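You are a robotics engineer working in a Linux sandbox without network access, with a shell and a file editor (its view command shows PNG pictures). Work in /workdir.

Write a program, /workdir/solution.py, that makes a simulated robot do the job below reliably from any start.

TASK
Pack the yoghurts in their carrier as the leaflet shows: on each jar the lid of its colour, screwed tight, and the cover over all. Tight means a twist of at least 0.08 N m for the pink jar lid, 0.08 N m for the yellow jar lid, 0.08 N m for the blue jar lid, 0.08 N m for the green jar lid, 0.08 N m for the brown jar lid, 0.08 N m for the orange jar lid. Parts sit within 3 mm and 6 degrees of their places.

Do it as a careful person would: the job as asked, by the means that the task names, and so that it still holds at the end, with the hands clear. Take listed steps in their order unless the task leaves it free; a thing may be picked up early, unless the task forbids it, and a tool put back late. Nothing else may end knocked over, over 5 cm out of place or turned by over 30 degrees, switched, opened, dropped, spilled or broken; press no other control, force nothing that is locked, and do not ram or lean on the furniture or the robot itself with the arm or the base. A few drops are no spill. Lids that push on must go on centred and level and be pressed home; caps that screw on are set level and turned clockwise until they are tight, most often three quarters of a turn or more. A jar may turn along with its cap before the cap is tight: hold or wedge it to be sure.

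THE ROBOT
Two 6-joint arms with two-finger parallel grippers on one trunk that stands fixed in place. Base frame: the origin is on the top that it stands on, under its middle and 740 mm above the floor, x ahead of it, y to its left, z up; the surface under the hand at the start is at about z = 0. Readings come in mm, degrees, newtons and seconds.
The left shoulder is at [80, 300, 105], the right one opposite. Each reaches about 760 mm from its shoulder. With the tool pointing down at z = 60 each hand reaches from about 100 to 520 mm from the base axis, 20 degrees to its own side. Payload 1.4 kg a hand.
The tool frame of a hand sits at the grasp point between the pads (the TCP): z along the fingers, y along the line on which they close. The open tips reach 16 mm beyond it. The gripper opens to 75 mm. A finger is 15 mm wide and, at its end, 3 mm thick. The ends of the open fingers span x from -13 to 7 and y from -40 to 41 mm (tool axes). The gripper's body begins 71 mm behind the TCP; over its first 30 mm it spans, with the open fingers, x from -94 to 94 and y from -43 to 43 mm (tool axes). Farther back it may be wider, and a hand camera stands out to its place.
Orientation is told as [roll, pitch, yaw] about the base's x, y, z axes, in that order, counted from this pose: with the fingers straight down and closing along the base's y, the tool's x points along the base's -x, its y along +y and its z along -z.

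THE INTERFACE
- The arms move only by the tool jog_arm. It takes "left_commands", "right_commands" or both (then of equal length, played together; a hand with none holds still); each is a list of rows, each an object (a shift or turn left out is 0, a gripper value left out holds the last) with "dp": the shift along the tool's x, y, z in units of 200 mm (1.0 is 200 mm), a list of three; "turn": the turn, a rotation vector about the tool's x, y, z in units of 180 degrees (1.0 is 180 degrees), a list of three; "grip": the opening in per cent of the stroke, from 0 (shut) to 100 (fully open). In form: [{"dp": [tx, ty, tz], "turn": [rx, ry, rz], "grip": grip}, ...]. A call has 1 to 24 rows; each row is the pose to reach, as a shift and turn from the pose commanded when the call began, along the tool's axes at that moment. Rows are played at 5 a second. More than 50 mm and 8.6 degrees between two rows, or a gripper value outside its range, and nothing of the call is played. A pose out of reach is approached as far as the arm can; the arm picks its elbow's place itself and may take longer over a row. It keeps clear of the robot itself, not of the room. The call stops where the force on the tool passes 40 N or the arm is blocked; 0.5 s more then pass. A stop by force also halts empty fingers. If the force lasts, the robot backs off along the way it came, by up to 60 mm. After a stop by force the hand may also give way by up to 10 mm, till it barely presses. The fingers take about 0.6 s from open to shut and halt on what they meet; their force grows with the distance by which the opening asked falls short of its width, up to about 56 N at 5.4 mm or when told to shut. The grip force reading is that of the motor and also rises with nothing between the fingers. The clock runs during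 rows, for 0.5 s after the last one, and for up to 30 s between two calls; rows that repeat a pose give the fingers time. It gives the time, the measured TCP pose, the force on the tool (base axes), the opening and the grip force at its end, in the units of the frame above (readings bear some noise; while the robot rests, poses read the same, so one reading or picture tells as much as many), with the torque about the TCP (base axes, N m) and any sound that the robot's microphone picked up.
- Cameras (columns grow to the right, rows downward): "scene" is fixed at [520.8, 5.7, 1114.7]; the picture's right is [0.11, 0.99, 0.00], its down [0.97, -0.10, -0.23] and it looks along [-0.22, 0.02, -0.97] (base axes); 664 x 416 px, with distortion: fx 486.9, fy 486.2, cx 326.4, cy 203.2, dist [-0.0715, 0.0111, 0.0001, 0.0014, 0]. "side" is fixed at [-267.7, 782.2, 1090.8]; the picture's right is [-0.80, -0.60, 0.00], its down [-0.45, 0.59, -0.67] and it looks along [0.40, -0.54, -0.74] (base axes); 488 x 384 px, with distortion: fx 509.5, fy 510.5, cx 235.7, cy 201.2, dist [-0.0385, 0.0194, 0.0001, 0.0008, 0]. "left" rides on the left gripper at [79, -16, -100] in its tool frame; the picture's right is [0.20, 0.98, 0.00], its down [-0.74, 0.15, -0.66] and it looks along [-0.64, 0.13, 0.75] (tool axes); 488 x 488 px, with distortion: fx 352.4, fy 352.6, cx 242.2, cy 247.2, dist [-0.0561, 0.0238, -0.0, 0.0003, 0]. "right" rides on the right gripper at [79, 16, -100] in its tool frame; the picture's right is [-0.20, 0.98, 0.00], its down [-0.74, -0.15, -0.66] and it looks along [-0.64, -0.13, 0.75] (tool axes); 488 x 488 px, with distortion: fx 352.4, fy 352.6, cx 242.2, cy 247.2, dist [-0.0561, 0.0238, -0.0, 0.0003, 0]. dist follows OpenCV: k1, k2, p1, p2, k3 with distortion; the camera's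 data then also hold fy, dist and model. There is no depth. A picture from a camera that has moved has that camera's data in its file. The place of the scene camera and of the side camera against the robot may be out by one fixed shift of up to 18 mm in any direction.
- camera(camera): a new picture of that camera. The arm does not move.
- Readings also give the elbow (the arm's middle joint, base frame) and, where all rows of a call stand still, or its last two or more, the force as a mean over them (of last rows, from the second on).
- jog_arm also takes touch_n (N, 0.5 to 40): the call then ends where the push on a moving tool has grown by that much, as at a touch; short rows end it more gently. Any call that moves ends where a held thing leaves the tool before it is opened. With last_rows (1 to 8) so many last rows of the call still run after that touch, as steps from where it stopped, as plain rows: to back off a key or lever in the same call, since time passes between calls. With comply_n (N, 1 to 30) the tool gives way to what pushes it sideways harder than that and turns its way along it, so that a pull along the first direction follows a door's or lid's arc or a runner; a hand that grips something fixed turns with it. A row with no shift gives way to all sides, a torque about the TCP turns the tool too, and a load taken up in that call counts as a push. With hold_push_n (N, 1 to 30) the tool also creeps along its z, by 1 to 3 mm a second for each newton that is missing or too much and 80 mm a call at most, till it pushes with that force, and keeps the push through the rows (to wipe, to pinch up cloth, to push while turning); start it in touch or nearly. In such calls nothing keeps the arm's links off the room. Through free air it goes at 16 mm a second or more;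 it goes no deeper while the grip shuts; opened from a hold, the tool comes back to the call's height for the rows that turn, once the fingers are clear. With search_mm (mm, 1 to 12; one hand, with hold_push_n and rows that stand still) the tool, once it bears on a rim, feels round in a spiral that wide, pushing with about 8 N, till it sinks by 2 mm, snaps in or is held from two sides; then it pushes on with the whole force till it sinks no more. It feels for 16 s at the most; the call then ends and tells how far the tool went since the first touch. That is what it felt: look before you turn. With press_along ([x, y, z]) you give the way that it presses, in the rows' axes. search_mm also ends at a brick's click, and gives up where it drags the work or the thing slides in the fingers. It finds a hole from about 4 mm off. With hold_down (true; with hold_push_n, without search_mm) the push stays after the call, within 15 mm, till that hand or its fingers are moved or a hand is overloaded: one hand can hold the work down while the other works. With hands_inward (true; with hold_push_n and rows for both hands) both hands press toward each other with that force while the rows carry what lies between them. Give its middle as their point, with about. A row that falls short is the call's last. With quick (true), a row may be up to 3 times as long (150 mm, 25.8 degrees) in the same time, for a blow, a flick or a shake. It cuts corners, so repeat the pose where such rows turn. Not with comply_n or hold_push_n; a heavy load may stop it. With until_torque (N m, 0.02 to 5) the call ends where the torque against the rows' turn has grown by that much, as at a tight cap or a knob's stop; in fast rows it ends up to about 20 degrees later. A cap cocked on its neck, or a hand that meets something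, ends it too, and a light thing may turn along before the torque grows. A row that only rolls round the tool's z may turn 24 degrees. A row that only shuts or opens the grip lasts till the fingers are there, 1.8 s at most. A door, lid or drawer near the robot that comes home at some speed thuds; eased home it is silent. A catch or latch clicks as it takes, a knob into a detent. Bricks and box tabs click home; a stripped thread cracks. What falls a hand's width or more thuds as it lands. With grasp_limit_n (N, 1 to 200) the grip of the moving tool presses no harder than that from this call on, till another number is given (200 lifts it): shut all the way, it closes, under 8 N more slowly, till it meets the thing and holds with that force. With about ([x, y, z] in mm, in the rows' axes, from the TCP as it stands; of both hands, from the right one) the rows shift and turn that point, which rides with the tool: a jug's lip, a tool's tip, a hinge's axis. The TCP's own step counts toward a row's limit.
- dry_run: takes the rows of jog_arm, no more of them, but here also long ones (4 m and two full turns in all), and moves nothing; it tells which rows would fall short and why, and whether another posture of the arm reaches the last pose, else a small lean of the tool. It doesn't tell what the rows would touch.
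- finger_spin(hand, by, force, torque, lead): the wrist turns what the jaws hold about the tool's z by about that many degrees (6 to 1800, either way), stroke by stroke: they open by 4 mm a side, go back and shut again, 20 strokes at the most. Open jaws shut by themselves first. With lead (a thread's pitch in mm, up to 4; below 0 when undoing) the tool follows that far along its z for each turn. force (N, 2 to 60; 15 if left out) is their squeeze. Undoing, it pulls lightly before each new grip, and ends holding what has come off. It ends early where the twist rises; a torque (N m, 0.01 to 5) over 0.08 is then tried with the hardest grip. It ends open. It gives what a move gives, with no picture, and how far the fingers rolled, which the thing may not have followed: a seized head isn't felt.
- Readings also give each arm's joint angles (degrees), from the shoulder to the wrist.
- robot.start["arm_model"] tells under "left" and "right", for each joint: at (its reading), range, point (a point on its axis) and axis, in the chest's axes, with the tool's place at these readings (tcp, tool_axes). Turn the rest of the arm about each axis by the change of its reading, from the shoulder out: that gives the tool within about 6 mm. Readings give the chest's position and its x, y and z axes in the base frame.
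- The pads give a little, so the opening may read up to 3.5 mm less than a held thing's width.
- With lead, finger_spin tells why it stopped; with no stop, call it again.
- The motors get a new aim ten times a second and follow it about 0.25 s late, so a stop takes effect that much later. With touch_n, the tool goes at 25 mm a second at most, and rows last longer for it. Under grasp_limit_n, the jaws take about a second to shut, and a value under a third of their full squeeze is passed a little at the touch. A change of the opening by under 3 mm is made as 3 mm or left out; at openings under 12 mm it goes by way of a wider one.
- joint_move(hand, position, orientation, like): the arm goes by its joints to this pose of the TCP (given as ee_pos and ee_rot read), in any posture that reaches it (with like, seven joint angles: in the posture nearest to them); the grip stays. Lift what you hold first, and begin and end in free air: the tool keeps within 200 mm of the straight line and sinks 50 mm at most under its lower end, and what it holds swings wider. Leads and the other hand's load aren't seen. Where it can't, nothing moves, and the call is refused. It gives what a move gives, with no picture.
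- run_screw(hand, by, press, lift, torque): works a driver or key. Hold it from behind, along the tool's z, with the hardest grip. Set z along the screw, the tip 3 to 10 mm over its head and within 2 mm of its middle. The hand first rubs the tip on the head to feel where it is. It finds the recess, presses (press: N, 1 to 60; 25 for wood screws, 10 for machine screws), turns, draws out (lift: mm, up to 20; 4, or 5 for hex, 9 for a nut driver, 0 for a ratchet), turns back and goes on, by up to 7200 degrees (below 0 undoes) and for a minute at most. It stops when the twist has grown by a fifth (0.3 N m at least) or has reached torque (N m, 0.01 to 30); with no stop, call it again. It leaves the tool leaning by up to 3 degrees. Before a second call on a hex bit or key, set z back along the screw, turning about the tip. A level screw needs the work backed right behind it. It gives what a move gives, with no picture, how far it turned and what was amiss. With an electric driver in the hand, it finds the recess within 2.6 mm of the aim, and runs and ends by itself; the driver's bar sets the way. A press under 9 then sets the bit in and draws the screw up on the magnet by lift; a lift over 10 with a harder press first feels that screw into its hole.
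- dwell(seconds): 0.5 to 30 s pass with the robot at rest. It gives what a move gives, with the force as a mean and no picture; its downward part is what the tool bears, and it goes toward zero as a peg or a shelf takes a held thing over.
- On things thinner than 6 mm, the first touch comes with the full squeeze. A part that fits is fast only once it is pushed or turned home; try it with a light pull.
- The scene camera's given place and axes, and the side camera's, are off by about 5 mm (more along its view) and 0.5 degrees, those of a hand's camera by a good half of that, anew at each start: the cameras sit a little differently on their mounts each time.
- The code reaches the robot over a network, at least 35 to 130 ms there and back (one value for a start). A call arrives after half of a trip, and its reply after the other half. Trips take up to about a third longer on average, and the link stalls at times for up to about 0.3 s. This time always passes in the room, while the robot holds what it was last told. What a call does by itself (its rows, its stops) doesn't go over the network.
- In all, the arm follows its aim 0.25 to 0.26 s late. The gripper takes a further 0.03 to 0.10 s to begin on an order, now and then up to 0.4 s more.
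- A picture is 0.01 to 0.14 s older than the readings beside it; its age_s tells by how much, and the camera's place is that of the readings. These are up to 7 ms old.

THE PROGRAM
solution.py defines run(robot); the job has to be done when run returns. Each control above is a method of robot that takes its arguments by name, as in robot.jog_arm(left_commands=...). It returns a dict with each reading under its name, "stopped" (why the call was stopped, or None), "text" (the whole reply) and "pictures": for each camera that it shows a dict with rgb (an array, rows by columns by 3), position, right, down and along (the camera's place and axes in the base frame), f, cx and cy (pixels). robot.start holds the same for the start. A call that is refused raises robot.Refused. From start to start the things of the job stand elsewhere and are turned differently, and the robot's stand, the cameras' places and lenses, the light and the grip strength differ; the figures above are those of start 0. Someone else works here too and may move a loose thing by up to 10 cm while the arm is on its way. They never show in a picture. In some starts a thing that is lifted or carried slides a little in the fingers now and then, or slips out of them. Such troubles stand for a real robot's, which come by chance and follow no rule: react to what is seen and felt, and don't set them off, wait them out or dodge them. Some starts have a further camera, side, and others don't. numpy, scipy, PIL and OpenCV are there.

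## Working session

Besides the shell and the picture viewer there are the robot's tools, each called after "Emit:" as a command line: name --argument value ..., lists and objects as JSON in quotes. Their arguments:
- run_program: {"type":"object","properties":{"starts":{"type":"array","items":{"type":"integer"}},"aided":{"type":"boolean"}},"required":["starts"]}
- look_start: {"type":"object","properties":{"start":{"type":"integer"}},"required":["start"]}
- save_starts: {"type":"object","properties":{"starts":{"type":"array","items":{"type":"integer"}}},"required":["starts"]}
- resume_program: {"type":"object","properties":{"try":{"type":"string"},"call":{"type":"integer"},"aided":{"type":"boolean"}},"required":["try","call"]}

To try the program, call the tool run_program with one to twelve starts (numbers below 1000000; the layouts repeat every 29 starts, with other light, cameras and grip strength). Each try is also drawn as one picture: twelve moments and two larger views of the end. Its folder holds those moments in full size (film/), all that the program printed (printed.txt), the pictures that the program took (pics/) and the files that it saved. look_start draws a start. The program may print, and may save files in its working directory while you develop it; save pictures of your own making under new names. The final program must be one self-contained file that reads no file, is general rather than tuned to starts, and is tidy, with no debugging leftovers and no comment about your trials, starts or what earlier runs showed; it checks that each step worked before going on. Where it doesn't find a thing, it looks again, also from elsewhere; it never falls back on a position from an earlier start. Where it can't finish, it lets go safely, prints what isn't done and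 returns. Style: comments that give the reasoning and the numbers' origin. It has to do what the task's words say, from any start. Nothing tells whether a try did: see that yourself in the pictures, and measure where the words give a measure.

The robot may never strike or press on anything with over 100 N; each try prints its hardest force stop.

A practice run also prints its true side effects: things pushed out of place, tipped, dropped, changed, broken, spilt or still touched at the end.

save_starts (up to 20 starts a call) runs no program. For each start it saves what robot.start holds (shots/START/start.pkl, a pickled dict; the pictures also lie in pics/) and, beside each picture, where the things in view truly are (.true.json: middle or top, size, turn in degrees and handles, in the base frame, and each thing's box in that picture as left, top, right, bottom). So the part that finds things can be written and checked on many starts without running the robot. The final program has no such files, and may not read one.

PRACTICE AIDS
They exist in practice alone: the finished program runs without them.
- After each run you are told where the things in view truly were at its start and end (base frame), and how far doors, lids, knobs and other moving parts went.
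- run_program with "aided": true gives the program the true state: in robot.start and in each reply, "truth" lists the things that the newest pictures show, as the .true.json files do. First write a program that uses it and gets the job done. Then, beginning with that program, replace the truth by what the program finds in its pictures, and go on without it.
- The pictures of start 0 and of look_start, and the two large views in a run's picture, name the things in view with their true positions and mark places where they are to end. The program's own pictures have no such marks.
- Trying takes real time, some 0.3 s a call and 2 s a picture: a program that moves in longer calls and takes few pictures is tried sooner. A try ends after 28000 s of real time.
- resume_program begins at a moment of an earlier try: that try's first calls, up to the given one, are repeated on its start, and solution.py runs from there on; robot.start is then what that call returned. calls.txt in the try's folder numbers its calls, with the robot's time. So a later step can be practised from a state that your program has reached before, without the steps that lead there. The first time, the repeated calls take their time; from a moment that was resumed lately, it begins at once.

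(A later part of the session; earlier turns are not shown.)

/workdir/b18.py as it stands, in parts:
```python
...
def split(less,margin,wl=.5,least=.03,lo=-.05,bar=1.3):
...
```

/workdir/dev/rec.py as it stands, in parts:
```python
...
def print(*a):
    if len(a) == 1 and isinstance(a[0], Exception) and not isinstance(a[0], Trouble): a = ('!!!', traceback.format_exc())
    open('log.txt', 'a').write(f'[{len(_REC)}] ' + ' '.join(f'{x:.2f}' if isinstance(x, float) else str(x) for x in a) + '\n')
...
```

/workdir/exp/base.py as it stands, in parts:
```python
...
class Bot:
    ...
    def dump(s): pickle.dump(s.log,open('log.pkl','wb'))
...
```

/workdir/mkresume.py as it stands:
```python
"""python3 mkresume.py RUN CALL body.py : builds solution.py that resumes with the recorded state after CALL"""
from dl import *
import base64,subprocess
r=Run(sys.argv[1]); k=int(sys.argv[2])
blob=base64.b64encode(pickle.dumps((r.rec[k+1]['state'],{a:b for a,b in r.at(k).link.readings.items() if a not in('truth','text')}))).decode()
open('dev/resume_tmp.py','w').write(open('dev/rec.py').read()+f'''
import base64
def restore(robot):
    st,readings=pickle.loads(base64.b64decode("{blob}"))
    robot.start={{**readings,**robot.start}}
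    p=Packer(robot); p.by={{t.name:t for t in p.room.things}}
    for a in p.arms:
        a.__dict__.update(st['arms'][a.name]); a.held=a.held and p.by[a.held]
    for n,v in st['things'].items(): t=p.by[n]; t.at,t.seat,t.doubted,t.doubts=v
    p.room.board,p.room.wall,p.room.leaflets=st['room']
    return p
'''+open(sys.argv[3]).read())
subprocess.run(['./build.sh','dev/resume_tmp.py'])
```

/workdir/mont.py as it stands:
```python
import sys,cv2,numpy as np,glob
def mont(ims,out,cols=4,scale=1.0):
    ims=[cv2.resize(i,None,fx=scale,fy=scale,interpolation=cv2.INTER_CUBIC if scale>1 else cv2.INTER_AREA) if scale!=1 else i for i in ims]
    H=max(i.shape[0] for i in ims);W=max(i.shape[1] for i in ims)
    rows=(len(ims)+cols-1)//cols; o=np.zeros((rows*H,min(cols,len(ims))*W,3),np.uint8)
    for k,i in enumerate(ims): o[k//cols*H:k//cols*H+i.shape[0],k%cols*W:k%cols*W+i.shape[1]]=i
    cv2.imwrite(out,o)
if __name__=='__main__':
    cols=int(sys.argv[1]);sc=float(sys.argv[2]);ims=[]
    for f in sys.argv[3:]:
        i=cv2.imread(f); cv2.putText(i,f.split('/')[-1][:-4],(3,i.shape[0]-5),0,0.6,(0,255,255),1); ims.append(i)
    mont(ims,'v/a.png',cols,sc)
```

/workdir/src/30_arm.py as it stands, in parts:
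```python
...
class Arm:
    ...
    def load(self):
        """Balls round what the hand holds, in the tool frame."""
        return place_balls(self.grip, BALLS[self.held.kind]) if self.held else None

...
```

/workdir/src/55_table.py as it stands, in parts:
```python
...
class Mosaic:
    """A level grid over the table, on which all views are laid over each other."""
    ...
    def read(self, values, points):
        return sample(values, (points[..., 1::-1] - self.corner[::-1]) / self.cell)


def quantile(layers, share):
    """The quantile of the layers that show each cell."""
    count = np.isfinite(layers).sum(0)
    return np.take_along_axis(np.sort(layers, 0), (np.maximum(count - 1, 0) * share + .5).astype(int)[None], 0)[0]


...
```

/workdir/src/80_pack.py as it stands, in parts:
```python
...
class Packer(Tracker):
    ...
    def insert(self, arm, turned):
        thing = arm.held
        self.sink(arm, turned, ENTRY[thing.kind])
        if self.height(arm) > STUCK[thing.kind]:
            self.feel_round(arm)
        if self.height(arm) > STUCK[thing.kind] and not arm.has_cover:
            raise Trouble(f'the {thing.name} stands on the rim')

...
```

```bash
cd /workdir && cat > /tmp/a.py <<'E'
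import sys; sys.path.insert(0,'/workdir')
from dl import *
import pickle
m=Mosaic(0,2.5)
ys=np.arange(-540,-380,2.)
def line(img,y):
    P=np.zeros((len(y),80,3)); P[...,0]=np.linspace(80,560,80); P[...,1]=y[:,None]
    return np.nan_to_num(m.read(img,P)).mean(1) if False else m.read(img,P)
out=[]
for f in sorted(glob.glob('mos/*.pkl')):
    d=pickle.load(open(f,'rb')); st=int(f[4:-4].split('start')[1])%29
    true=-486 if st in (22,23,24) else -436
    b=np.clip(quantile(d['b'].astype(np.float32),.3),-.35,-.1)
    b2=np.clip(quantile(d['b'].astype(np.float32),.3),-.35,0)
    L=d['l'].astype(np.float32)
    slopes=[np.nan_to_num(np.minimum(abs(quantile(np.gradient(L,axis=k),.5)),.15)) for k in (1,2)]
    across,along=(cv2.blur(np.minimum(s,.06)**2,(9,3)) for s in slopes)
    grain=(across-along)/(across+along+1e-4)
    def step(img,ds): 
        return [np.nan_to_num(sum(np.sign(dd)*line(img,y+sg*dd) for dd in ds)).mean(1) for y,sg in ((ys,-1),(ys+916,1))]
    F={'b':step(b,(-15,-4,4,15)),'b2':step(b2,(-15,-4,4,15)),'g':step(-grain,(-20,-10,10,20)),'e':[np.nan_to_num(line(slopes[1],y)).mean(1) for y in (ys,ys+916)]}
    out.append((f,true,F))
    s=f[4:-4].ljust(12)
    for n,v in F.items():
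        t=v[0]+v[1]; far=abs(ys-true)>12
        s+=f' {n}: {ys[v[0].argmax()]-true:4.0f} {ys[v[1].argmax()]-true:4.0f} {ys[t.argmax()]-true:4.0f} ({t[~far].max():.2f}/{t[far].max():.2f})'
    print(s)
pickle.dump(out,open('/tmp/F.pkl','wb'))
E
python3 /tmp/a.py
```

```text
015_start1   b:    2    2    2 (0.62/0.26) b2:    2    2    2 (0.81/0.35) g:   12    0    8 (3.48/2.97) e:    6  -50    4 (0.13/0.08)
015_start10  b:    4    2    4 (0.48/0.24) b2:    4    2    2 (0.67/0.33) g:   10  -28   10 (2.45/2.29) e:    8    2    6 (0.11/0.06)
015_start11  b:    0    0    0 (0.58/0.24) b2:    0    0    0 (0.82/0.32) g:    6   -2    6 (3.21/2.10) e:    2  -50    0 (0.15/0.09)
015_start13  b:    0    4    0 (0.56/0.19) b2:    0    4    0 (0.74/0.26) g:    6    4    6 (3.42/2.65) e:    0   30    2 (0.10/0.07)
015_start14  b:    4    0    2 (0.48/0.21) b2:    4    0    2 (0.65/0.32) g:   10   -8    8 (2.26/2.04) e:  -10    0    2 (0.16/0.10)
015_start2   b:    2    4    2 (0.64/0.29) b2:    2    4    2 (0.89/0.39) g:    8   -2    2 (3.51/2.53) e:    4    2    2 (0.15/0.08)
015_start4   b:    0    0    0 (0.60/0.23) b2:    0    0    0 (0.94/0.35) g:    8    2    6 (4.04/3.16) e:    2  -32    0 (0.16/0.07)
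015_start7   b:   -2   -2   -2 (0.49/0.22) b2:   -2    0   -2 (0.63/0.25) g:    8   -2    6 (2.78/2.29) e:    2   28    2 (0.10/0.07)
015_start8   b:    0    0    0 (0.68/0.28) b2:    0    0    0 (0.95/0.34) g:    6   -4    4 (3.87/2.64) e:    2    0    0 (0.14/0.09)
015_start9   b:    0    4    2 (0.52/0.23) b2:    0    4    2 (0.64/0.29) g:    8    4    8 (2.97/2.61) e:    4    6    4 (0.16/0.09)
016_start11  b:    2   -4    0 (0.55/0.28) b2:    0   -2    0 (0.79/0.36) g:    8   -6   -2 (2.83/1.97) e:    2  -50    0 (0.14/0.09)
016_start14  b:    2    4    2 (0.48/0.21) b2:    2    4    4 (0.62/0.30) g:   10  -46    6 (2.27/2.00) e:   -4    4    4 (0.15/0.08)
016_start15  b:    2    0    2 (0.63/0.30) b2:    2    2    2 (0.96/0.46) g:    8   -2    6 (4.41/3.46) e:    4  -50    4 (0.17/0.10)
016_start19  b:    4    0    2 (0.46/0.20) b2:    2    2    2 (0.71/0.30) g:   10   -6    2 (2.97/2.05) e:    6    0    0 (0.12/0.06)
016_start2   b:    2    0    2 (0.68/0.28) b2:    2    2    2 (0.98/0.38) g:   10   -6    4 (3.32/2.84) e:   -2    0   -2 (0.14/0.08)
016_start25  b:    6    2    2 (0.47/0.25) b2:    6    2    2 (0.68/0.33) g:   10    0    6 (2.99/2.55) e:    4  -40    2 (0.12/0.06)
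016_start28  b:    2    4    2 (0.70/0.36) b2:    2    4    2 (0.95/0.51) g:    8    2    8 (4.12/3.45) e:    2   10    2 (0.15/0.09)
016_start4   b:    0    0    0 (0.50/0.24) b2:    0    4    0 (0.75/0.38) g:    4    6    6 (3.76/3.11) e:   -4  -30    2 (0.06/0.05)
019_start11  b:   -4    2   -2 (0.48/0.24) b2:   -6    2   -2 (0.66/0.27) g:    2   -8    0 (3.30/1.90) e:   -2  -50   -2 (0.11/0.10)
019_start17  b:   -4    8    2 (0.40/0.25) b2:   -4    8    6 (0.50/0.36) g:    4    4    4 (3.61/2.64) e:    2   18    2 (0.09/0.08)
019_start2   b:    2    2    2 (0.70/0.33) b2:    2    2    2 (0.96/0.45) g:   10   -6    2 (3.69/2.87) e:    4    2    4 (0.14/0.08)
019_start23  b:    0    4    2 (0.60/0.25) b2:    0    4    4 (0.80/0.35) g:    6    0    4 (4.14/2.65) e:    2  -50    2 (0.11/0.06)
019_start27  b:    6    4    4 (0.52/0.35) b2:    6    2    4 (0.64/0.39) g:   14  -46   14 (2.25/2.26) e:    8  -26    8 (0.11/0.07)
019_start28  b:    0    2    2 (0.59/0.25) b2:    0    2    2 (0.75/0.31) g:    8   -2    6 (3.46/2.73) e:    4    2    4 (0.12/0.07)
019_start3   b:    4    2    2 (0.54/0.30) b2:    2    2    2 (0.85/0.45) g:   10   -4    6 (3.18/2.58) e:    4    2    4 (0.15/0.07)
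019_start5   b:    0    2    0 (0.58/0.24) b2:   -2    2    0 (0.76/0.26) g:    6   -2    2 (4.06/2.82) e:   -2    0    0 (0.14/0.08)
021_start16  b:    2    2    2 (0.61/0.28) b2:    2    2    2 (0.88/0.39) g:    8   -4    2 (4.68/3.27) e:    4    2    2 (0.15/0.09)
021_start29  b:   -2    2    0 (0.49/0.24) b2:   -2    2    2 (0.58/0.27) g:    2    2    2 (3.38/1.94) e:  -14  -50    2 (0.10/0.08)
021_start30  b:    2    2    2 (0.63/0.27) b2:    0    2    2 (0.86/0.37) g:   10   -6    4 (3.56/2.69) e:    2  -50    2 (0.19/0.10)
021_start35  b:    0    2    0 (0.77/0.31) b2:    0    2    2 (0.99/0.40) g:    8    2    6 (3.85/3.30) e:    2    0    2 (0.11/0.06)
021_start36  b:   -2    2    0 (0.55/0.23) b2:   -2    2    0 (0.70/0.27) g:    6    2    4 (3.29/2.53) e:   -2    2    0 (0.16/0.10)
021_start37  b:   -4    0   -2 (0.59/0.28) b2:   -6    2   -2 (0.83/0.41) g:    4   -2    0 (3.82/2.11) e:   -8  -50    0 (0.12/0.09)
021_start38  b:    0   -4    0 (0.35/0.12) b2:    0   -4    0 (0.56/0.17) g:   10  -14   10 (2.23/2.05) e:    0  -10  -10 (0.13/0.10)
021_start39  b:   -2   -4   -2 (0.45/0.25) b2:   -4   -4   -4 (0.60/0.34) g:    8  -30   -2 (2.18/1.81) e:   -4   -2   -4 (0.15/0.11)
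021_start41  b:    0    4    2 (0.57/0.25) b2:    0    6    2 (0.71/0.33) g:    6    0    0 (3.47/2.11) e:    0  -46    2 (0.11/0.08)
022_start42  b:    2    2    2 (0.61/0.26) b2:    0    2    2 (0.79/0.32) g:    8    0    6 (3.35/2.65) e:    2    2    2 (0.16/0.11)
022_start46  b:   -4    4   -2 (0.38/0.21) b2:   -4    4   -2 (0.41/0.20) g:    4    0    2 (3.61/2.31) e:   -2    4   -2 (0.10/0.07)
022_start47  b:   -2   -2   -2 (0.67/0.32) b2:   -4    0   -2 (0.85/0.38) g:    6   -6    0 (4.06/2.39) e:    0    2    0 (0.12/0.08)
022_start49  b:    4   12    4 (0.57/0.37) b2:    4    2    4 (0.74/0.51) g:   12    0    8 (3.45/3.12) e:    4    2    4 (0.14/0.07)
022_start50  b:   -4    0   -2 (0.54/0.30) b2:   -4    2    0 (0.72/0.33) g:    4    0    0 (3.10/2.22) e:    0    0    0 (0.13/0.08)
022_start51  b:  -26    4  -26 (0.17/0.20) b2:  -24    4    2 (0.26/0.24) g:    4    0    0 (2.19/1.10) e:    0    2    0 (0.10/0.06)
022_start52  b:    2    2    2 (0.55/0.26) b2:    2    4    2 (0.80/0.38) g:    6   -8    2 (3.58/2.38) e:    2    2    2 (0.13/0.06)
022_start53  b:    2    4    2 (0.58/0.32) b2:    2    4    4 (0.86/0.45) g:   10    2    4 (3.83/2.93) e:    2  -52    4 (0.09/0.06)
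022_start55  b:    0   -6    0 (0.43/0.20) b2:    0    0    0 (0.66/0.31) g:   12   -8    2 (3.52/2.85) e:   -6    2   -6 (0.09/0.05)
022_start65  b:    0    2    0 (0.72/0.29) b2:    0    2    0 (0.89/0.38) g:   10   -2    4 (3.70/2.57) e:    0    0    0 (0.18/0.08)
```

```bash
cd /workdir && grep -n "wall\|TABLE_WIDTH" src/*.py dev/rec.py mock.py dl.py mkresume.py | cut -c1-200; cat ed.py
```

```text
src/20_room.py:97:TABLE_WIDTH = 925.                              # from the wall to the table's open edge on the left
src/20_room.py:167:        self.wall = shift(y=-440)               # until they are seen, these are taken to be rather near
src/20_room.py:181:        """The leaflets that lean back by 30 degrees, the wall on the right, the shelf over the leaflets with its two
src/20_room.py:184:        front, right = min(foot[0, 3] for foot in self.leaflets), self.wall[1, 3]
src/20_room.py:185:        left = right + TABLE_WIDTH
src/20_room.py:186:        return leaflets + [Prism(self.wall @ shift(0, -300, 500), (900, 300, 900)),
src/20_room.py:195:        """Which places lie over the table and far enough from the wall and the leaflets to be a thing's middle."""
src/20_room.py:212:        risk = crowding(self.wall[1, 3] + TABLE_WIDTH - places[..., 1], 260)
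src/55_table.py:3:# ---------------------------------------------------------------- seeing the board, the leaflets, the wall and the cover
src/55_table.py:58:    """The feet of the two leaflets and of the wall: lines beyond the board at which the wood ends. Between the table
src/55_table.py:59:    and the wall there is a gap of some 15 mm. The lines are square to each other, so all three tell the wall's way."""
src/55_table.py:73:    wall = foot(np.array([x, y - BOARD_HALF[1], 0]), right, 200, 3)
src/55_table.py:74:    return leaflets, pose(rot(2, np.median([heading(line) for line in (*leaflets, wall)])), wall[:3, 3] + 14 * right)
src/55_table.py:129:    blue[Prism(room.board, BOARD_HALF + (40, 30, 20)).distance(below).reshape(blue.shape) > 0] = 0      # floor, wall
src/75_track.py:23:        self.room.leaflets, self.room.wall = see_fixtures(views, self.room.board)
dev/rec.py:18:                things={t.name: (t.at, t.seat, t.doubted, t.doubts) for t in p.room.things}, room=(p.room.board, p.room.wall, p.room.leaflets))
mock.py:38:    room.board=pose(rot(2,wrap(T['jar board']['yaw'],90)),T['jar board']['centre']) if 'jar board' in T else shift(322,-24,6); room.wall=shift(y=room.board[1,3]-462)
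mock.py:41:    if 'room' in known: room.board,room.wall,room.leaflets=known['room']; room.wall=room.wall@shift(y=-14*(room.wall[1,3]>-442))
dl.py:30:        p.room.board,p.room.wall,p.room.leaflets=st['room']
mkresume.py:15:    p.room.board,p.room.wall,p.room.leaflets=st['room']
def sub(f,pairs):
    s=open(f).read()
    for a,b in pairs:
        assert a in s,(f,a)
        s=s.replace(a,b)
    open(f,'w').write(s)
def between(f,a,b,new):
    s=open(f).read(); i=s.index(a); j=s.index(b,i) if b else len(s); open(f,'w').write(s[:i]+new+s[j:])
```

```bash
cd /workdir && awk -F'[][]' -v a=745 -v b=850 '$2>=a && $2<=b' runs/022_start51/log.txt | cut -c1-230; echo; awk -F'[][]' -v a=68 -v b=600 '$2>=a && $2<=b' runs/022_start42/log.txt | cut -c1-200 | head -150
```

```text
[746]    stroke 16 turned 107.22 before 348.03 stopped in row 16  h -2.53 [-0.04, -0.03, -0.08] w 47.50
[747]    stroke 3 turned 9.61 before 455.25  h -2.15 [-0.03, 0.06, 0.41] w 47.90
[752]    stroke 3 turned 8.93 before 464.86  h -1.92 [0.02, 0.1, 0.41] w 47.50
[753]    stroke 2 turned -4.07 before 473.79  h -1.93 [0.02, 0.02, -0.11] w 47.50
[754]    stroke 2 turned 0.10 before 473.79  h -1.83 [0.03, 0.01, 0.01] w 47.50
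[756] pack -> True true off seat [-1. -1.  0.] yaw 25 tilt 0
[756] pack ==== brown lid real 1897 cpu 182 mem 358
[759] locate -> 1 views brown lid [ 352. -433.   23.] tilt 26 err [-3. -3.  5.] truetilt 26
[759] take right pitch -40 h 11 askew 0
[765] the brown lid is not where it was
[770] locate -> 2 views brown lid [ 354. -432.   22.] tilt 26 err [-1. -2.  4.] truetilt 26
[772] locate -> 1 views brown lid [ 353. -433.   23.] tilt 26 err [-2. -3.  5.] truetilt 26
[772] take right pitch -40 h 11 askew 0
[773] !! stopped stopped in row 16 (right hand): the force on the tool passed its limit at 40 N (the readings are from after the stop); the commanded pose is now the measured one
[773] the right arm was stopped: stopped in row 16 (right hand): the force on the tool passed its limit at 40 N (the readings are from after the stop); the commanded pose is now the measured one
[776] locate -> 1 views brown lid [ 353. -434.   21.] tilt 26 err [-2. -4.  3.] truetilt 26
[776] take right pitch -40 h 11 askew 0
[788] take -> w 47.1 pitch -36 h 8 grip [-9.9 -0.5 16.9] brown lid [ 342. -435.   61.] tilt 24 err [-4. -4.  3.] truetilt 25
[790] look_at_work -> off seat [ 1.  -3.5 37.6] tilt 0.8 yaw 44.8 grip [-9.6 -0.5 16.4] pitch -37 h 7 | true off seat [ 2. -3. 38.] yaw -35 tilt 1
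[795] look_at_work -> off seat [ 0.6  1.1 24.8] tilt 1.4 yaw -44.9 grip [-9.6 -0.4 16.2] pitch -35 h 8 | true off seat [ 2.  1. 25.] yaw -35 tilt 2
[796] sink -> at [-1.9  0.7  4.7] tilt 1.1 yaw -44.9 F [-1.0, -0.2, 0.8]
[797]    stroke 10 turned 71.01 before 0.00  h 3.75 [0.02, -0.04, 0.09] w 47.10
[802]    stroke 18 turned 130.92 before 71.01  h 2.63 [0.0, -0.06, 0.04] w 46.70
[807]    stroke 18 turned 131.12 before 201.93  h 1.33 [0.02, -0.01, 0.02] w 46.70
[812]    stroke 18 turned 123.43 before 333.05 stopped in row 18  h 0.20 [-0.03, 0.0, -0.08] w 45.60
[817]    stroke 3 turned 10.31 before 456.47  h -0.12 [0.03, 0.0, 0.08] w 44.80
[818]    stroke 8 turned 54.59 before 466.79 stopped in row 8 ( h -5.39 [0.03, -0.02, -0.01] w 0.00
[818] the brown lid is not in the hand
[827]    stroke 15 turned 5.18 before 521.37 stopped in row 3 ( h -1.80 [-0.01, 0.02, 0.02] w 47.90
[828]    stroke 3 turned 9.16 before 526.55  h -1.97 [0.01, 0.03, 0.3] w 47.90
[829]    stroke 3 turned 8.81 before 535.72  h -1.97 [0.01, 0.03, 0.33] w 47.50
[830]    stroke 2 turned -4.33 before 544.53  h -1.84 [-0.03, 0.01, -0.03] w 47.50
[831]    stroke 2 turned -0.00 before 544.53  h -1.94 [0.01, -0.01, 0.0] w 47.50
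[833] pack -> True true off seat [-1. -1.  0.] yaw -34 tilt 0
[833] pack ==== orange lid real 2033 cpu 191 mem 358
[836] locate -> 1 views orange lid [217.  36.  21.] tilt 1 err [-2.  1.  1.] truetilt 0
[836] take right pitch -20 h 12 askew 0
[847] take -> w 47.1 pitch -21 h 11 grip [ 1.7 -0.8 10.8] orange lid [203.  38.  68.] tilt 1 err [-4.  3.  1.] truetilt 0
[849] look_at_work -> off seat [ 2.  -7.5 31.2] tilt 1.1 yaw 15.0 grip [ 1.5 -0.3 11. ] pitch -21 h 11 | true off seat [ 3. -7. 31.] yaw -12 tilt 1

[68] find ['cover', 'pink jar', 'yellow jar']
[68] survey -> 
[68] pack ==== pink jar real 391 cpu 88 mem 299
[72] locate -> 2 views blue jar [236. 422.  51.] tilt 1 err [-2. -1.  1.] truetilt 0
[77] locate -> 2 views pink jar [134.  51.  30.] tilt 89 err [-2.  0.  5.] truetilt 90
[78] take left pitch 105 h 4 askew 0
[91] take -> w 49.5 pitch 105 h 6 grip [-5.3  0.1 -2.7] pink jar [144.  46.  79.] tilt 89 err [-2.  1.  6.] truetilt 90
[91] set_down [252.5 232.5  37. ] tilt 90
[103] locate -> 2 views pink jar [253. 230.  39.] tilt 90 err [-3. -2.  2.] truetilt 90
[104] take left pitch 45 h 16 askew 0
[106] the pink jar is not where it was
[111] locate -> 2 views pink jar [253. 231.  41.] tilt 90 err [-3. -1.  4.] truetilt 90
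[116] locate -> 2 views pink jar [252. 232.  41.] tilt 90 err [-4. -0.  4.] truetilt 90
[117] take left pitch 45 h 16 askew 0
[119] the pink jar is not where it was
[124] locate -> 2 views pink jar [252. 231.  41.] tilt 90 err [-4. -1.  4.] truetilt 90
[129] locate -> 2 views pink jar [253. 232.  40.] tilt 89 err [-3. -0.  3.] truetilt 90
[130] take left pitch 105 h 4 askew 0
[141] take -> w 49.5 pitch 107 h 4 grip [-3.  -0.  -3.4] pink jar [261. 223.  90.] tilt 91 err [-3.  1.  6.] truetilt 90
[141] set_down [252.5 232.5  37. ] tilt 90
[153] locate -> 2 views pink jar [254. 231.  39.] tilt 91 err [-2. -1.  2.] truetilt 90
[154] take left pitch 45 h 16 askew 0
[156] the pink jar is not where it was
[161] locate -> 2 views pink jar [253. 232.  41.] tilt 90 err [-3. -0.  4.] truetilt 90
[166] locate -> 2 views pink jar [254. 232.  42.] tilt 90 err [-2.  0.  5.] truetilt 90
[167] take left pitch 45 h 16 askew 0
[171] the pink jar is not where it was
[176] locate -> 2 views pink jar [253. 232.  41.] tilt 90 err [-3. -0.  4.] truetilt 90
[181] locate -> 2 views pink jar [253. 233.  40.] tilt 89 err [-3.  1.  3.] truetilt 90
[182] take left pitch 105 h 4 askew 0
[194] take -> w 49.5 pitch 107 h 4 grip [-3.5 -0.1 -3.2] pink jar [260. 224.  91.] tilt 92 err [-3.  1.  6.] truetilt 90
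[194] set_down [252.5 232.5  37. ] tilt 90
[207] locate -> 2 views pink jar [253. 231.  39.] tilt 90 err [-3. -1.  2.] truetilt 90
[208] take left pitch 45 h 16 askew 0
[210] the pink jar is not where it was
[215] locate -> 2 views pink jar [254. 232.  41.] tilt 90 err [-2.  0.  4.] truetilt 90
[220] locate -> 2 views pink jar [253. 233.  40.] tilt 90 err [-3.  1.  3.] truetilt 90
[221] take left pitch 45 h 16 askew 0
[223] the pink jar is not where it was
[228] locate -> 2 views pink jar [254. 232.  42.] tilt 90 err [-2. -0.  5.] truetilt 90
[233] locate -> 2 views pink jar [253. 233.  40.] tilt 89 err [-3.  1.  3.] truetilt 90
[234] take left pitch 105 h 4 askew 0
[245] take -> w 49.5 pitch 106 h 4 grip [-3.5 -0.1 -2.3] pink jar [259. 223.  93.] tilt 91 err [-3.  0.  7.] truetilt 90
[245] set_down [252.5 232.5  37. ] tilt 90
[257] locate -> 2 views pink jar [253. 229.  39.] tilt 90 err [-3. -1.  2.] truetilt 90
[258] take left pitch 45 h 16 askew 0
[260] the pink jar is not where it was
[265] locate -> 2 views pink jar [252. 230.  41.] tilt 90 err [-4.  0.  4.] truetilt 90
[270] locate -> 2 views pink jar [253. 230.  42.] tilt 90 err [-3.  0.  5.] truetilt 90
[271] take left pitch 75 h 4 askew 0
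[282] take -> w 49.5 pitch 75 h 4 grip [-4.1 -0.  -0.7] pink jar [245. 238.  88.] tilt 89 err [-1. -0.  3.] truetilt 89
[282] set_down [252.5 232.5  37. ] tilt 90
[295] locate -> 2 views pink jar [250. 233.  41.] tilt 89 err [-4. -1.  4.] truetilt 90
[296] take left pitch 45 h 16 askew 0
[298] the pink jar is not where it was
[303] locate -> 2 views pink jar [251. 234.  41.] tilt 90 err [-3. -0.  4.] truetilt 90
[308] locate -> 2 views pink jar [251. 234.  42.] tilt 90 err [-3. -0.  5.] truetilt 90
[309] take left pitch 105 h 4 askew 0
[320] take -> w 49.5 pitch 107 h 4 grip [-3.6 -0.1 -3.4] pink jar [260. 226.  90.] tilt 92 err [-3. -0.  6.] truetilt 90
[320] set_down [252.5 232.5  37. ] tilt 90
[328] pack -> False true off seat [-131.  -147.   -18.5] yaw 27 tilt 90
[328] pack ==== yellow jar real 851 cpu 134 mem 299
[331] locate -> 1 views yellow jar [ 522. -231.   48.] tilt 0 err [-3. -3. -2.] truetilt 0
[331] take right pitch -15 h 16 askew 0
[343] take -> w 49.5 pitch -16 h 14 grip [ 2.   0.5 14.3] yellow jar [ 511. -230.   91.] tilt 2 err [-0. -0. -3.] truetilt 1
[345] look_at_work -> off seat [ 20.8 -15.7  92.2] tilt 2.4 yaw -0.6 grip [ 1.8  0.3 15.1] pitch -16 h 15 | true off seat [ 21.  -16.   93.5] yaw 0 tilt 3
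[350] look_at_work -> off seat [ 0.9  0.9 39.6] tilt 0.4 yaw -0.1 grip [ 1.8  0.3 15.2] pitch -16 h 15 | true off seat [ 2.   1.  39.5] yaw 0 tilt 0
[351] sink -> at [-0.2 -0.4 21.2] tilt 0.3 yaw 0.5 F [-0.9, -1.3, -1.7]
[356] pack -> True true off seat [ 1.  -1.   0.5] yaw 1 tilt 0
[356] pack ==== blue jar real 925 cpu 137 mem 299
[360] locate -> 1 views blue jar [236. 422.  52.] tilt 1 err [-2. -1.  2.] truetilt 0
[361] take left pitch -30 h 16 askew 0
[374] take -> w 49.5 pitch -33 h 15 grip [ 8.4 -0.3 12.9] blue jar [217. 436.  96.] tilt 4 err [-2.  0.  2.] truetilt 1
[377] look_at_work -> off seat [-19.6 -15.4  83.8] tilt 6.2 yaw -0.8 grip [ 9.  -0.2 17.2] pitch -28 h 19 | true off seat [-19.  -16.   84.5] yaw -1 tilt 7
[382] look_at_work -> off seat [-0.8 -0.8 39.5] tilt 0.5 yaw -0.0 grip [ 9.  -0.2 17.2] pitch -28 h 19 | true off seat [ 0.  -1.  39.5] yaw 0 tilt 1
[383] sink -> at [-0.2  0.1 16.6] tilt 0.1 yaw 0.2 F [-3.2, 3.8, -5.0]
[388] pack -> True true off seat [1.  1.  0.5] yaw 0 tilt 0
[388] pack ==== green jar real 1003 cpu 141 mem 299
[391] locate -> 1 views green jar [ 478. -356.   50.] tilt 0 err [-6.  1. -0.] truetilt 0
[391] take right pitch -15 h 16 askew 0
[402] take -> w 49.5 pitch -16 h 18 grip [ 1.7  0.4 18.1] green jar [ 471. -359.   84.] tilt 4 err [-1. -2. -5.] truetilt 2
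[404] look_at_work -> off seat [ 20.  -14.1  94.9] tilt 2.9 yaw -0.4 grip [ 1.5  0.3 18.6] pitch -16 h 18 | true off seat [ 21.  -14.   94.5] yaw 0 tilt 3
[409] look_at_work -> off seat [-0.4  0.5 41.1] tilt 0.5 yaw 0.1 grip [ 1.5  0.3 18.9] pitch -17 h 19 | true off seat [ 1.   0.  41.5] yaw 0 tilt 1
[410] sink -> at [ 0.6 -0.9 19.7] tilt 0.3 yaw 0.4 F [-2.8, -4.5, -4.6]
[415] pack -> True true off seat [ 0.  -1.   0.5] yaw 1 tilt 0
[415] pack ==== brown jar real 1078 cpu 144 mem 299
[421] locate -> 2 views brown jar [133. 165.  30.] tilt 89 err [-2. -0.  5.] truetilt 90
[422] take left pitch 75 h 4 askew 0
[432] take -> w 49.5 pitch 75 h 5 grip [-4.9  0.4  0. ] brown jar [122. 171.  78.] tilt 88 err [-1.  0.  5.] truetilt 89
[432] set_down [252.5 370.   37. ] tilt 90
[445] locate -> 2 views brown jar [252. 372.  40.] tilt 90 err [-2.  0.  3.] truetilt 90
[446] make_room brown jar
[448] there is no way to take the brown jar
[453] locate -> 2 views brown jar [251. 371.  40.] tilt 90 err [-3. -1.  3.] truetilt 90
[454] take left pitch -60 h 16 askew 0
[465] take -> w 49.5 pitch -60 h 15 grip [12.9 -0.6  7.9] brown jar [233. 385.  83.] tilt 89 err [-1. -0.  4.] truetilt 89
[468] look_at_work -> off seat [-29.8 -14.1  88.2] tilt 3.8 yaw -0.9 grip [12.6 -0.5  7.5] pitch -59 h 15 | true off seat [-30.  -15.   86.5] yaw 0 tilt 3
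[474] look_at_work -> off seat [ 3.2 -1.7 42.8] tilt 0.2 yaw -0.1 grip [12.8 -0.5  7. ] pitch -58 h 15 | true off seat [ 3.  -1.  40.5] yaw 0 tilt 1
[477] look_at_work -> off seat [-0.2  1.1 41.4] tilt 0.2 yaw -0.0 grip [12.7 -0.5  7.2] pitch -58 h 15 | true off seat [-0.   1.  39.5] yaw 0 tilt 1
[478] sink -> at [ 1.1  0.5 17.4] tilt 0.2 yaw 0.1 F [-0.4, -0.8, -2.2]
[483] pack -> True true off seat [1.  1.  0.5] yaw 0 tilt 0
[483] pack ==== orange jar real 1231 cpu 155 mem 299
[486] locate -> 1 views orange jar [ 442. -235.   48.] tilt 0 err [-4. -2. -2.] truetilt 0
[486] take right pitch -15 h 16 askew 0
[497] take -> w 49.5 pitch -16 h 16 grip [ 3.3  0.4 16.1] orange jar [ 438. -243.   87.] tilt 2 err [-2. -1. -4.] truetilt 2
[499] look_at_work -> off seat [ 18.3 -20.4  83.7] tilt 5.2 yaw -0.1 grip [ 4.1  0.3 20.7] pitch -14 h 21 | true off seat [ 20.  -21.   84.5] yaw 0 tilt 6
[504] look_at_work -> off seat [ 0.9  0.6 39.7] tilt 0.2 yaw -0.3 grip [ 4.   0.3 21.1] pitch -14 h 21 | true off seat [ 3.   1.  41.5] yaw 0 tilt 1
[505] sink -> at [ 0.2 -0.7 18.5] tilt 0.2 yaw 0.1 F [-1.5, -1.9, -3.5]
[510] pack -> True true off seat [ 1.  -1.   0.5] yaw 0 tilt 0
[510] pack ==== pink jar real 1297 cpu 159 mem 299
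[516] locate -> 2 views pink jar [252. 233.  40.] tilt 89 err [-3. -0.  3.] truetilt 90
[517] take left pitch 45 h 16 askew 0
[519] the pink jar is not where it was
[524] locate -> 2 views pink jar [253. 232.  41.] tilt 90 err [-2. -1.  4.] truetilt 90
[530] locate -> 2 views pink jar [251. 233.  40.] tilt 89 err [-4.  0.  3.] truetilt 90
[532] take left pitch 45 h 16 askew 0
[534] the pink jar is not where it was
[539] locate -> 2 views pink jar [252. 233.  41.] tilt 90 err [-3. -0.  4.] truetilt 90
[545] locate -> 2 views pink jar [253. 233.  42.] tilt 90 err [-2. -0.  5.] truetilt 90
[547] take left pitch 45 h 16 askew 0
[558] track_held -> not seen
[558] take -> w 49.5 pitch 45 h 16 grip [-12.2   0.   10.2] pink jar [233. 261.  71.] tilt 89 err [-1. -1.  1.] truetilt 88
[561] track_held -> not seen
[561] look_at_work -> off seat [ -7.7 -17.1  80. ] tilt 3.6 yaw 0.5 grip [-12.2   0.   10.2] pitch 45 h 16 | true off seat [-10.  -19.   82.5] yaw 1 tilt 4
[566] track_held -> not seen
[566] look_at_work -> off seat [ 0.9 -1.  42.6] tilt 0.6 yaw 0.2 grip [-12.2   0.   10.2] pitch 45 h 16 | true off seat [-2.  -2.  44.5] yaw 0 tilt 1
[567] sink -> at [ 2.2 -1.3 18.8] tilt 0.3 yaw -0.1 F [-3.4, 0.0, -2.7]
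[572] the pink jar is not seen in its pocket
[577] locate -> 2 views pink jar [401. 102.  53.] tilt 1 err [-2. -1. -3.] truetilt 0
[577] pack -> True true off seat [-1.   1.   0.5] yaw 0 tilt 0
[577] pack ==== pink lid real 1418 cpu 170 mem 299
[579] locate -> 1 views pink lid [511. -69.  21.] tilt 0 err [-5. -1.  1.] truetilt 0
[579] take left pitch -40 h 11 askew 0
[589] take -> w 47.6 pitch -40 h 11 grip [ 1.2 -0.1 12.9] pink lid [509. -46.  59.] tilt 1 err [-1. -1. -0.] truetilt 1
[591] look_at_work -> off seat [-7.4 -5.5 31.1] tilt 1.1 yaw 0.2 grip [ 1.6 -0.4 12.5] pitch -41 h 10 | true off seat [-8. -6. 31.] yaw 21 tilt 1
[596] look_at_work -> off seat [ 1.4  0.3 21.5] tilt 0.2 yaw 0.2 grip [ 1.4 -0.2 12.8] pitch -41 h 11 | true off seat [ 2. -1. 21.] yaw 21 tilt 0
[597] sink -> at [-1.2  1.2  5.1] tilt 0.5 yaw 0.2 F [0.9, -1.4, 2.1]
[598]    stroke 16 turned 115.95 before 0.00  h 3.57 [-0.01, 0.0, 0.07] w 47.60
```

```bash
cd /workdir && cat src/60_plan.py
```

```text
# ---------------------------------------------------------------- choosing grasps and regrasps

STANDOFF = 55.                                  # a hand comes and goes along its fingers, from and to this far back
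LID_TIGHT, LID_LOOSE = 32.5, 37.                # the height of a lid's middle over its jar's, as measured
JAR_SEAT = POCKET_FLOOR + JAR_HALF[2]
REGRASP = 2.                                    # what setting a thing down and taking it anew costs
MAKESHIFT = REGRASP + 2.                        # and so with a grasp that is askew or shallow


def by_the_tips(pitch, depth):
    """Tool poses, pitched about the closing line, that have the origin between the pads and the tips' lowest
    corner so far below it."""
    angle = np.radians(pitch)
    return turn(1, pitch) @ pose(DOWN) @ shift(-1.5, 0, (depth - 5.5 * abs(np.sin(angle))) / np.cos(angle) - 16)


class Grasps:
    """The ways to hold a kind of thing: tool poses in its frame, each of which may be turned by its period."""

    def __init__(self, poses, costs, opening, force):
        self.poses, self.costs, self.opening, self.force = poses, costs, opening, force


def jar_grasps():
    """By two flat sides, at any pitch. High up the fingers clear the carrier; near the middle the weight twists
    least. The camera should see the band from the side."""
    pitch, height = combinations(np.arange(-135, 136, 15), (16, 4))
    poses = shift(z=height) @ turn(1, pitch) @ pose(DOWN)
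    sideways = abs(unit(carry(poses, np.array([[79., 0, -100]]))[:, 0] - BAND_Z * UP)[:, 0])
    costs = 1.5 * crowding(sideways, .55) + np.sin(np.radians(pitch)) ** 2 * (.6 + height / 50)
    return Grasps(poses, costs, 68., 45.)


def lid_grasps():
    pitch = np.arange(-60, 41, 10)
    return Grasps(by_the_tips(pitch, 5.5), (pitch / 45) ** 2, 66., 15.)


def cover_grasps():
    """Across the bar or along it, pitched no more than leaves the camera and the fingers over the cover's top."""
    pitch, yaw = combinations(np.arange(-42, 31, 6), (0, 90))
    return Grasps(COVER_BAR.at @ turn(2, yaw) @ by_the_tips(pitch, 7.5), (pitch / 45) ** 2 + yaw / 200, 75., 30.)


def makeshift_jar_grasps():
    """Askew to its sides, over its corners, anywhere along it or by the tips only: the pads' friction holds it."""
    roll, skew, pitch, height, back = combinations(np.arange(-30, 46, 15), np.arange(-24, 25, 12),
                                                   np.arange(-150, 151, 15), (16, 4, -10, -22), (0, 9))
    poses = shift(z=height) @ turn(2, roll) @ turn(0, skew) @ turn(1, pitch) @ pose(DOWN) @ shift(z=-back)
    play = gaps(place_balls(poses, hand_balls(1, FULL_OPENING)), SHAPES['jar']).min(1)
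    costs = (2 * crowding(play, 12) + (skew / 24) ** 2 + .5 * abs(np.sin(np.radians(2 * roll))) +
             (height / 30) ** 2 + back / 12)
    return Grasps(poses[play > 4], costs[play > 4], FULL_OPENING, 30.)


def makeshift_lid_grasps():
    """In finer steps, and askew by less than the 18 degrees of its diagonal, over which it would flip."""
    yaw, skew, pitch = combinations((0, 7.5), np.arange(-12, 13, 6), np.arange(-70, 71, 5))
    poses = turn(2, yaw) @ turn(0, skew) @ by_the_tips(pitch, 5.5)
    return Grasps(poses, (pitch / 50) ** 2 + (skew / 12) ** 2, 66., 15.)


GRASPS = {'jar': jar_grasps(), 'lid': lid_grasps(), 'cover': cover_grasps()}
MAKESHIFTS = {'jar': makeshift_jar_grasps(), 'lid': makeshift_lid_grasps(), 'cover': GRASPS['cover']}


def opening_for(thing, grip):
    return (GRASPS if thing.askew(grip) < 5 else MAKESHIFTS)[thing.kind].opening


def seat_of(thing):
    """Where a thing belongs, in the carrier's frame."""
    if thing.kind == 'cover':
        return shift(z=LEDGE + COVER_HALF[2])
    return shift(*POCKETS[thing.colour], JAR_SEAT + (LID_TIGHT if thing.kind == 'lid' else 0))


def variants(thing, places, grasps):
    """Tool poses by place, grasp and turn of the thing."""
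    turns = turn(2, np.arange(0, 360, PERIODS[thing.kind]))
    return places[:, None, None] @ (turns @ grasps[:, None])


# How high over its seat each kind is lined up: a centimetre over the carrier, the jar's mouth or the lids.
HOVER = {'jar': 41., 'lid': 22., 'cover': 68.}
BACKING_OUT = (0, 0), (0, 25), (0, STANDOFF)


def way_costs(room, arm, thing, tools, stations, opening):
    """How awkward each tool pose is, with the stations (so far up, so far back) on the way to it; inf if it won't do."""
    flat = tools.reshape(-1, 4, 4)
    costs, alive = np.zeros(len(flat)), np.flatnonzero(flat[:, 2, 2] < -.45)
    for up, back in stations:
        q = arm.solve(shift(z=up) @ flat[alive] @ shift(z=-back))
        gap = room.clearance(arm, q, opening, ignore=[thing], grasping=True)
        costs[alive] = np.maximum(costs[alive], 3 * crowding(gap, 14) + 1.5 * crowding(arm.slack(q), 9))
        alive = alive[gap > 1.5]
    result = np.full(len(flat), np.inf)
    result[alive] = costs[alive]
    return result.reshape(tools.shape[:-2])


def stroke_steps(costs):
    """For each turn of a lid's grasp, by how many further steps it can be turned clockwise."""
    ahead = np.array([np.roll(costs, k, -1) < 2 for k in range(1, 13)])
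    return np.cumprod(ahead, 0).sum(0)


def seat_costs(room, arm, thing, seat, grasps):
    """Costs by grasp and turn of packing a thing. A lid must be turned by a sixth at least before it is let go,
    and fingers that slant a lot hold too little of it."""
    tools = variants(thing, seat[None], grasps)[0]
    hover = HOVER[thing.kind]
    costs = way_costs(room, arm, thing, tools, (*BACKING_OUT, (hover / 2, 0), (hover + 4, 0)),
                      62. if thing.kind == 'jar' else GRASPS[thing.kind].opening)
    if thing.kind == 'lid':
        steps = stroke_steps(way_costs(room, arm, thing, tools, BACKING_OUT, GRASPS['lid'].opening))
        costs += np.where(steps >= 4, 2 * crowding(steps, 10), np.inf)
        costs += 3 * (np.maximum(180 - tilt(tools) - 38, 0) / 12) ** 2
    return costs


def free_places(room, thing):
    """Poses in which the thing could rest on the board or the table, at a number of well spread spots."""
    spots = np.array(combinations(np.arange(165., 520, 12.5), np.arange(-380., 381, 12.5), [0.])).T
    spots = spots[np.all([norm((spots - arm.base)[:, :2]) > 190 for arm in room.arms], 0)]
    spots[:, 2], to_rim = room.floor_under(spots)
    others = room.fixtures() + [prism for other in room.things if other is not thing and other.at is not None
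                                for prism in other.prisms()]
    radius = {'jar': 46, 'lid': 26, 'cover': 75}[thing.kind]
    space = np.min([prism.distance(spots + 8 * UP) for prism in others], 0) - radius
    good = (space > 15) & (to_rim > radius) & ((spots[:, 2] > 0) | (thing.kind != 'cover'))
    spots, worth, chosen = spots[good], np.minimum(space[good], 70), []
    while len(chosen) < 22 and worth.max(initial=0) > 0:
        chosen.append(spots[np.argmax(worth)])
        worth[norm(spots - chosen[-1]) < 55] = 0
    if thing.kind == 'jar':
        rests = np.r_[shift(z=JAR_HALF[2]) @ turn(2, np.arange(0, 90, 18)),
                      shift(z=JAR_HALF[0]) @ turn(2, np.arange(0, 360, 24)) @ turn(1, 90),
                      shift(z=JAR_HALF[2]) @ turn(2, [0, 45]) @ turn(1, 180)]
    else:
        rests = shift(z=[LID_HALF]) if thing.kind == 'lid' else shift(z=COVER_HALF[2]) @ turn(2, np.arange(0, 180, 15))
    places = (pose(p=np.reshape(chosen, (-1, 1, 3))) @ rests).reshape(-1, 4, 4)
    return places[gaps(place_balls(places, BALLS[thing.kind]), others).min(1, initial=AMPLE) > 12]


class Plan:
    """The cheapest way for a thing to its seat, by up to two stops on the table. A jar that lies or leans has to be
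    stood up in steps, and what one arm can take only the other may be able to pack.

    Without a seat, the thing only has to get away from a place. After a setback, chance shuffles the costs."""

    def __init__(self, room, thing, seat, setbacks=0, away_from=(0, 0, 1000)):
        self.room, self.thing, self.seat, self.away_from = room, thing, seat, away_from
        self.grasps = GRASPS[thing.kind]
        self.random, self.doubt = np.random.default_rng(setbacks), min(.6 * setbacks, 3)
        self.places = self.values = self.by_stop = None
        self.direct = np.full((len(room.arms), len(self.grasps.poses)), np.inf)
        if seat is not None:
            self.direct = np.array([seat_costs(room, arm, thing, seat, self.grasps.poses).min(-1) for arm in room.arms])

    def costs(self, arm, places, grasps, opening):
        return way_costs(self.room, arm, self.thing, variants(self.thing, places, grasps), BACKING_OUT, opening)

    def shuffled(self, costs):
        return costs + self.doubt * self.random.random(costs.shape)

    def weigh_stops(self):
        """What remains to be paid after each possible stop, and for each arm and grasp by way of the best one."""
        if self.places is None:
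            self.places = free_places(self.room, self.thing)
            costs = np.array([self.costs(arm, self.places, self.grasps.poses, self.grasps.opening).min(-1)
                              for arm in self.room.arms])
            onward = self.direct
            for _ in range(2):
                if self.seat is None:
                    onward = 8 * crowding(norm(self.places[:, :3, 3] - self.away_from), 300)[:, None]
                    self.values = (costs + onward).min((0, 2))
                else:
                    self.values = (costs + (onward + self.grasps.costs)[:, None]).min((0, 2)) + REGRASP
                self.values += 2 * REGRASP * (tilt(self.places) > 135)      # on its head only for want of a choice
                self.by_stop = (costs + self.values[:, None]).min(1, initial=np.inf)
                onward = np.minimum(self.direct, self.by_stop)

    def stop_costs(self, arm, grip):
        """Costs by stop and turn for a thing in this grip. A stop that leads nowhere still beats none."""
        self.weigh_stops()
        costs = self.costs(arm, self.places, inv(grip)[None], opening_for(self.thing, grip))[:, 0]
        return costs + np.minimum(self.values, 50)[:, None]

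    def costs_here(self, grasps):
        """Costs by arm, grasp and turn of taking the thing where it lies. What is like a failed try costs more."""
        arms, tools = self.room.arms, variants(self.thing, self.thing.at[None], grasps.poses)[0]
        costs = np.array([way_costs(self.room, arm, self.thing, tools, BACKING_OUT, grasps.opening) for arm in arms])
        for arm, tool in self.thing.tried:
            unlike = ((tools - tool)[..., :3, :] / [.6, .6, .6, 30]) ** 2
            costs[arms.index(arm)] += 1.5 * np.exp(-unlike.sum((-1, -2)))
        return costs + grasps.costs[:, None]

    def cheapest(self, costs, grasps):
        """The few cheapest choices: cost, arm and grasp."""
        costs = self.shuffled(costs)
        order = np.unravel_index(np.argsort(costs, None)[:min(np.isfinite(costs).sum(), 15)], costs.shape)
        return [(costs[k, grasp, turned], self.room.arms[k], turn(2, PERIODS[self.thing.kind] * turned) @ grasps.poses[grasp])
                for k, grasp, turned in zip(*order)]

    def pick(self):
        """The arm and its grasp, or None."""
        here = self.costs_here(self.grasps)
        total = here + self.direct[..., None]
        if total.min() > here.min() + REGRASP + .5:
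            self.weigh_stops()
            total = here + np.minimum(self.direct, self.by_stop)[..., None]
        choices = self.cheapest(total, self.grasps)
        if total.min() + self.doubt > MAKESHIFT + 1:
            makeshifts = MAKESHIFTS[self.thing.kind]
            choices += [(cost + MAKESHIFT - REGRASP + self.best_stop(arm, inv(grasp))[0], arm, grasp)
                        for cost, arm, grasp in self.cheapest(self.costs_here(makeshifts), makeshifts)]
        for cost, arm, grasp in sorted(choices, key=lambda choice: choice[0]):
            if np.isfinite(cost) and (norm(self.thing.at[:2, 3] - arm.base[:2]) > 260 or arm.would_go(
                    self.thing.at @ grasp @ shift(z=[-STANDOFF, -25, 3]), opening_for(self.thing, inv(grasp)))):
                return arm, grasp
        return None

    def best_stop(self, arm, grip):
        """The cost and the pose of the best stop for a thing in this grip. If it is so askew, or has swung so far in
        the fingers, that it can't be set down flat anywhere, it is set on an edge, from which it settles."""
        square = self.thing.squared(grip)
        swung = pose(p=square[:3, 3]) @ turn(1, [12, -12, 24, -24]) @ pose(square[:3, :3])
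        for flat in grip, square, *swung:
            costs, off = self.shuffled(self.stop_costs(arm, flat)), norm(untwist(inv(flat) @ grip)[3:])
            if np.isfinite(costs).any() and off < 31:
                stop, turned = np.unravel_index(np.argmin(costs), costs.shape)
                at = self.places[stop] @ turn(2, PERIODS[self.thing.kind] * turned) @ inv(flat) @ grip
                edge = SHAPES[self.thing.kind][0].half[0] * np.sin(np.radians(off))
                return costs.min() + off / 4, shift(z=edge) @ at
        return np.inf, None

    def place(self, arm, may_pack=True):
        """Whether the held thing goes to its seat, and the pose that it is to get, which is None if there is none."""
        cost, at = np.inf, None
        if may_pack and self.seat is not None:
            costs = self.shuffled(seat_costs(self.room, arm, self.thing, self.seat, inv(arm.grip)[None])[0])
            cost, at = costs.min(), self.seat @ turn(2, PERIODS[self.thing.kind] * np.argmin(costs))
        if cost > REGRASP + .5 + self.doubt:
            stop_cost, stop = self.best_stop(arm, arm.grip)
            if stop_cost <= cost:
                return False, stop
        return True, at
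```

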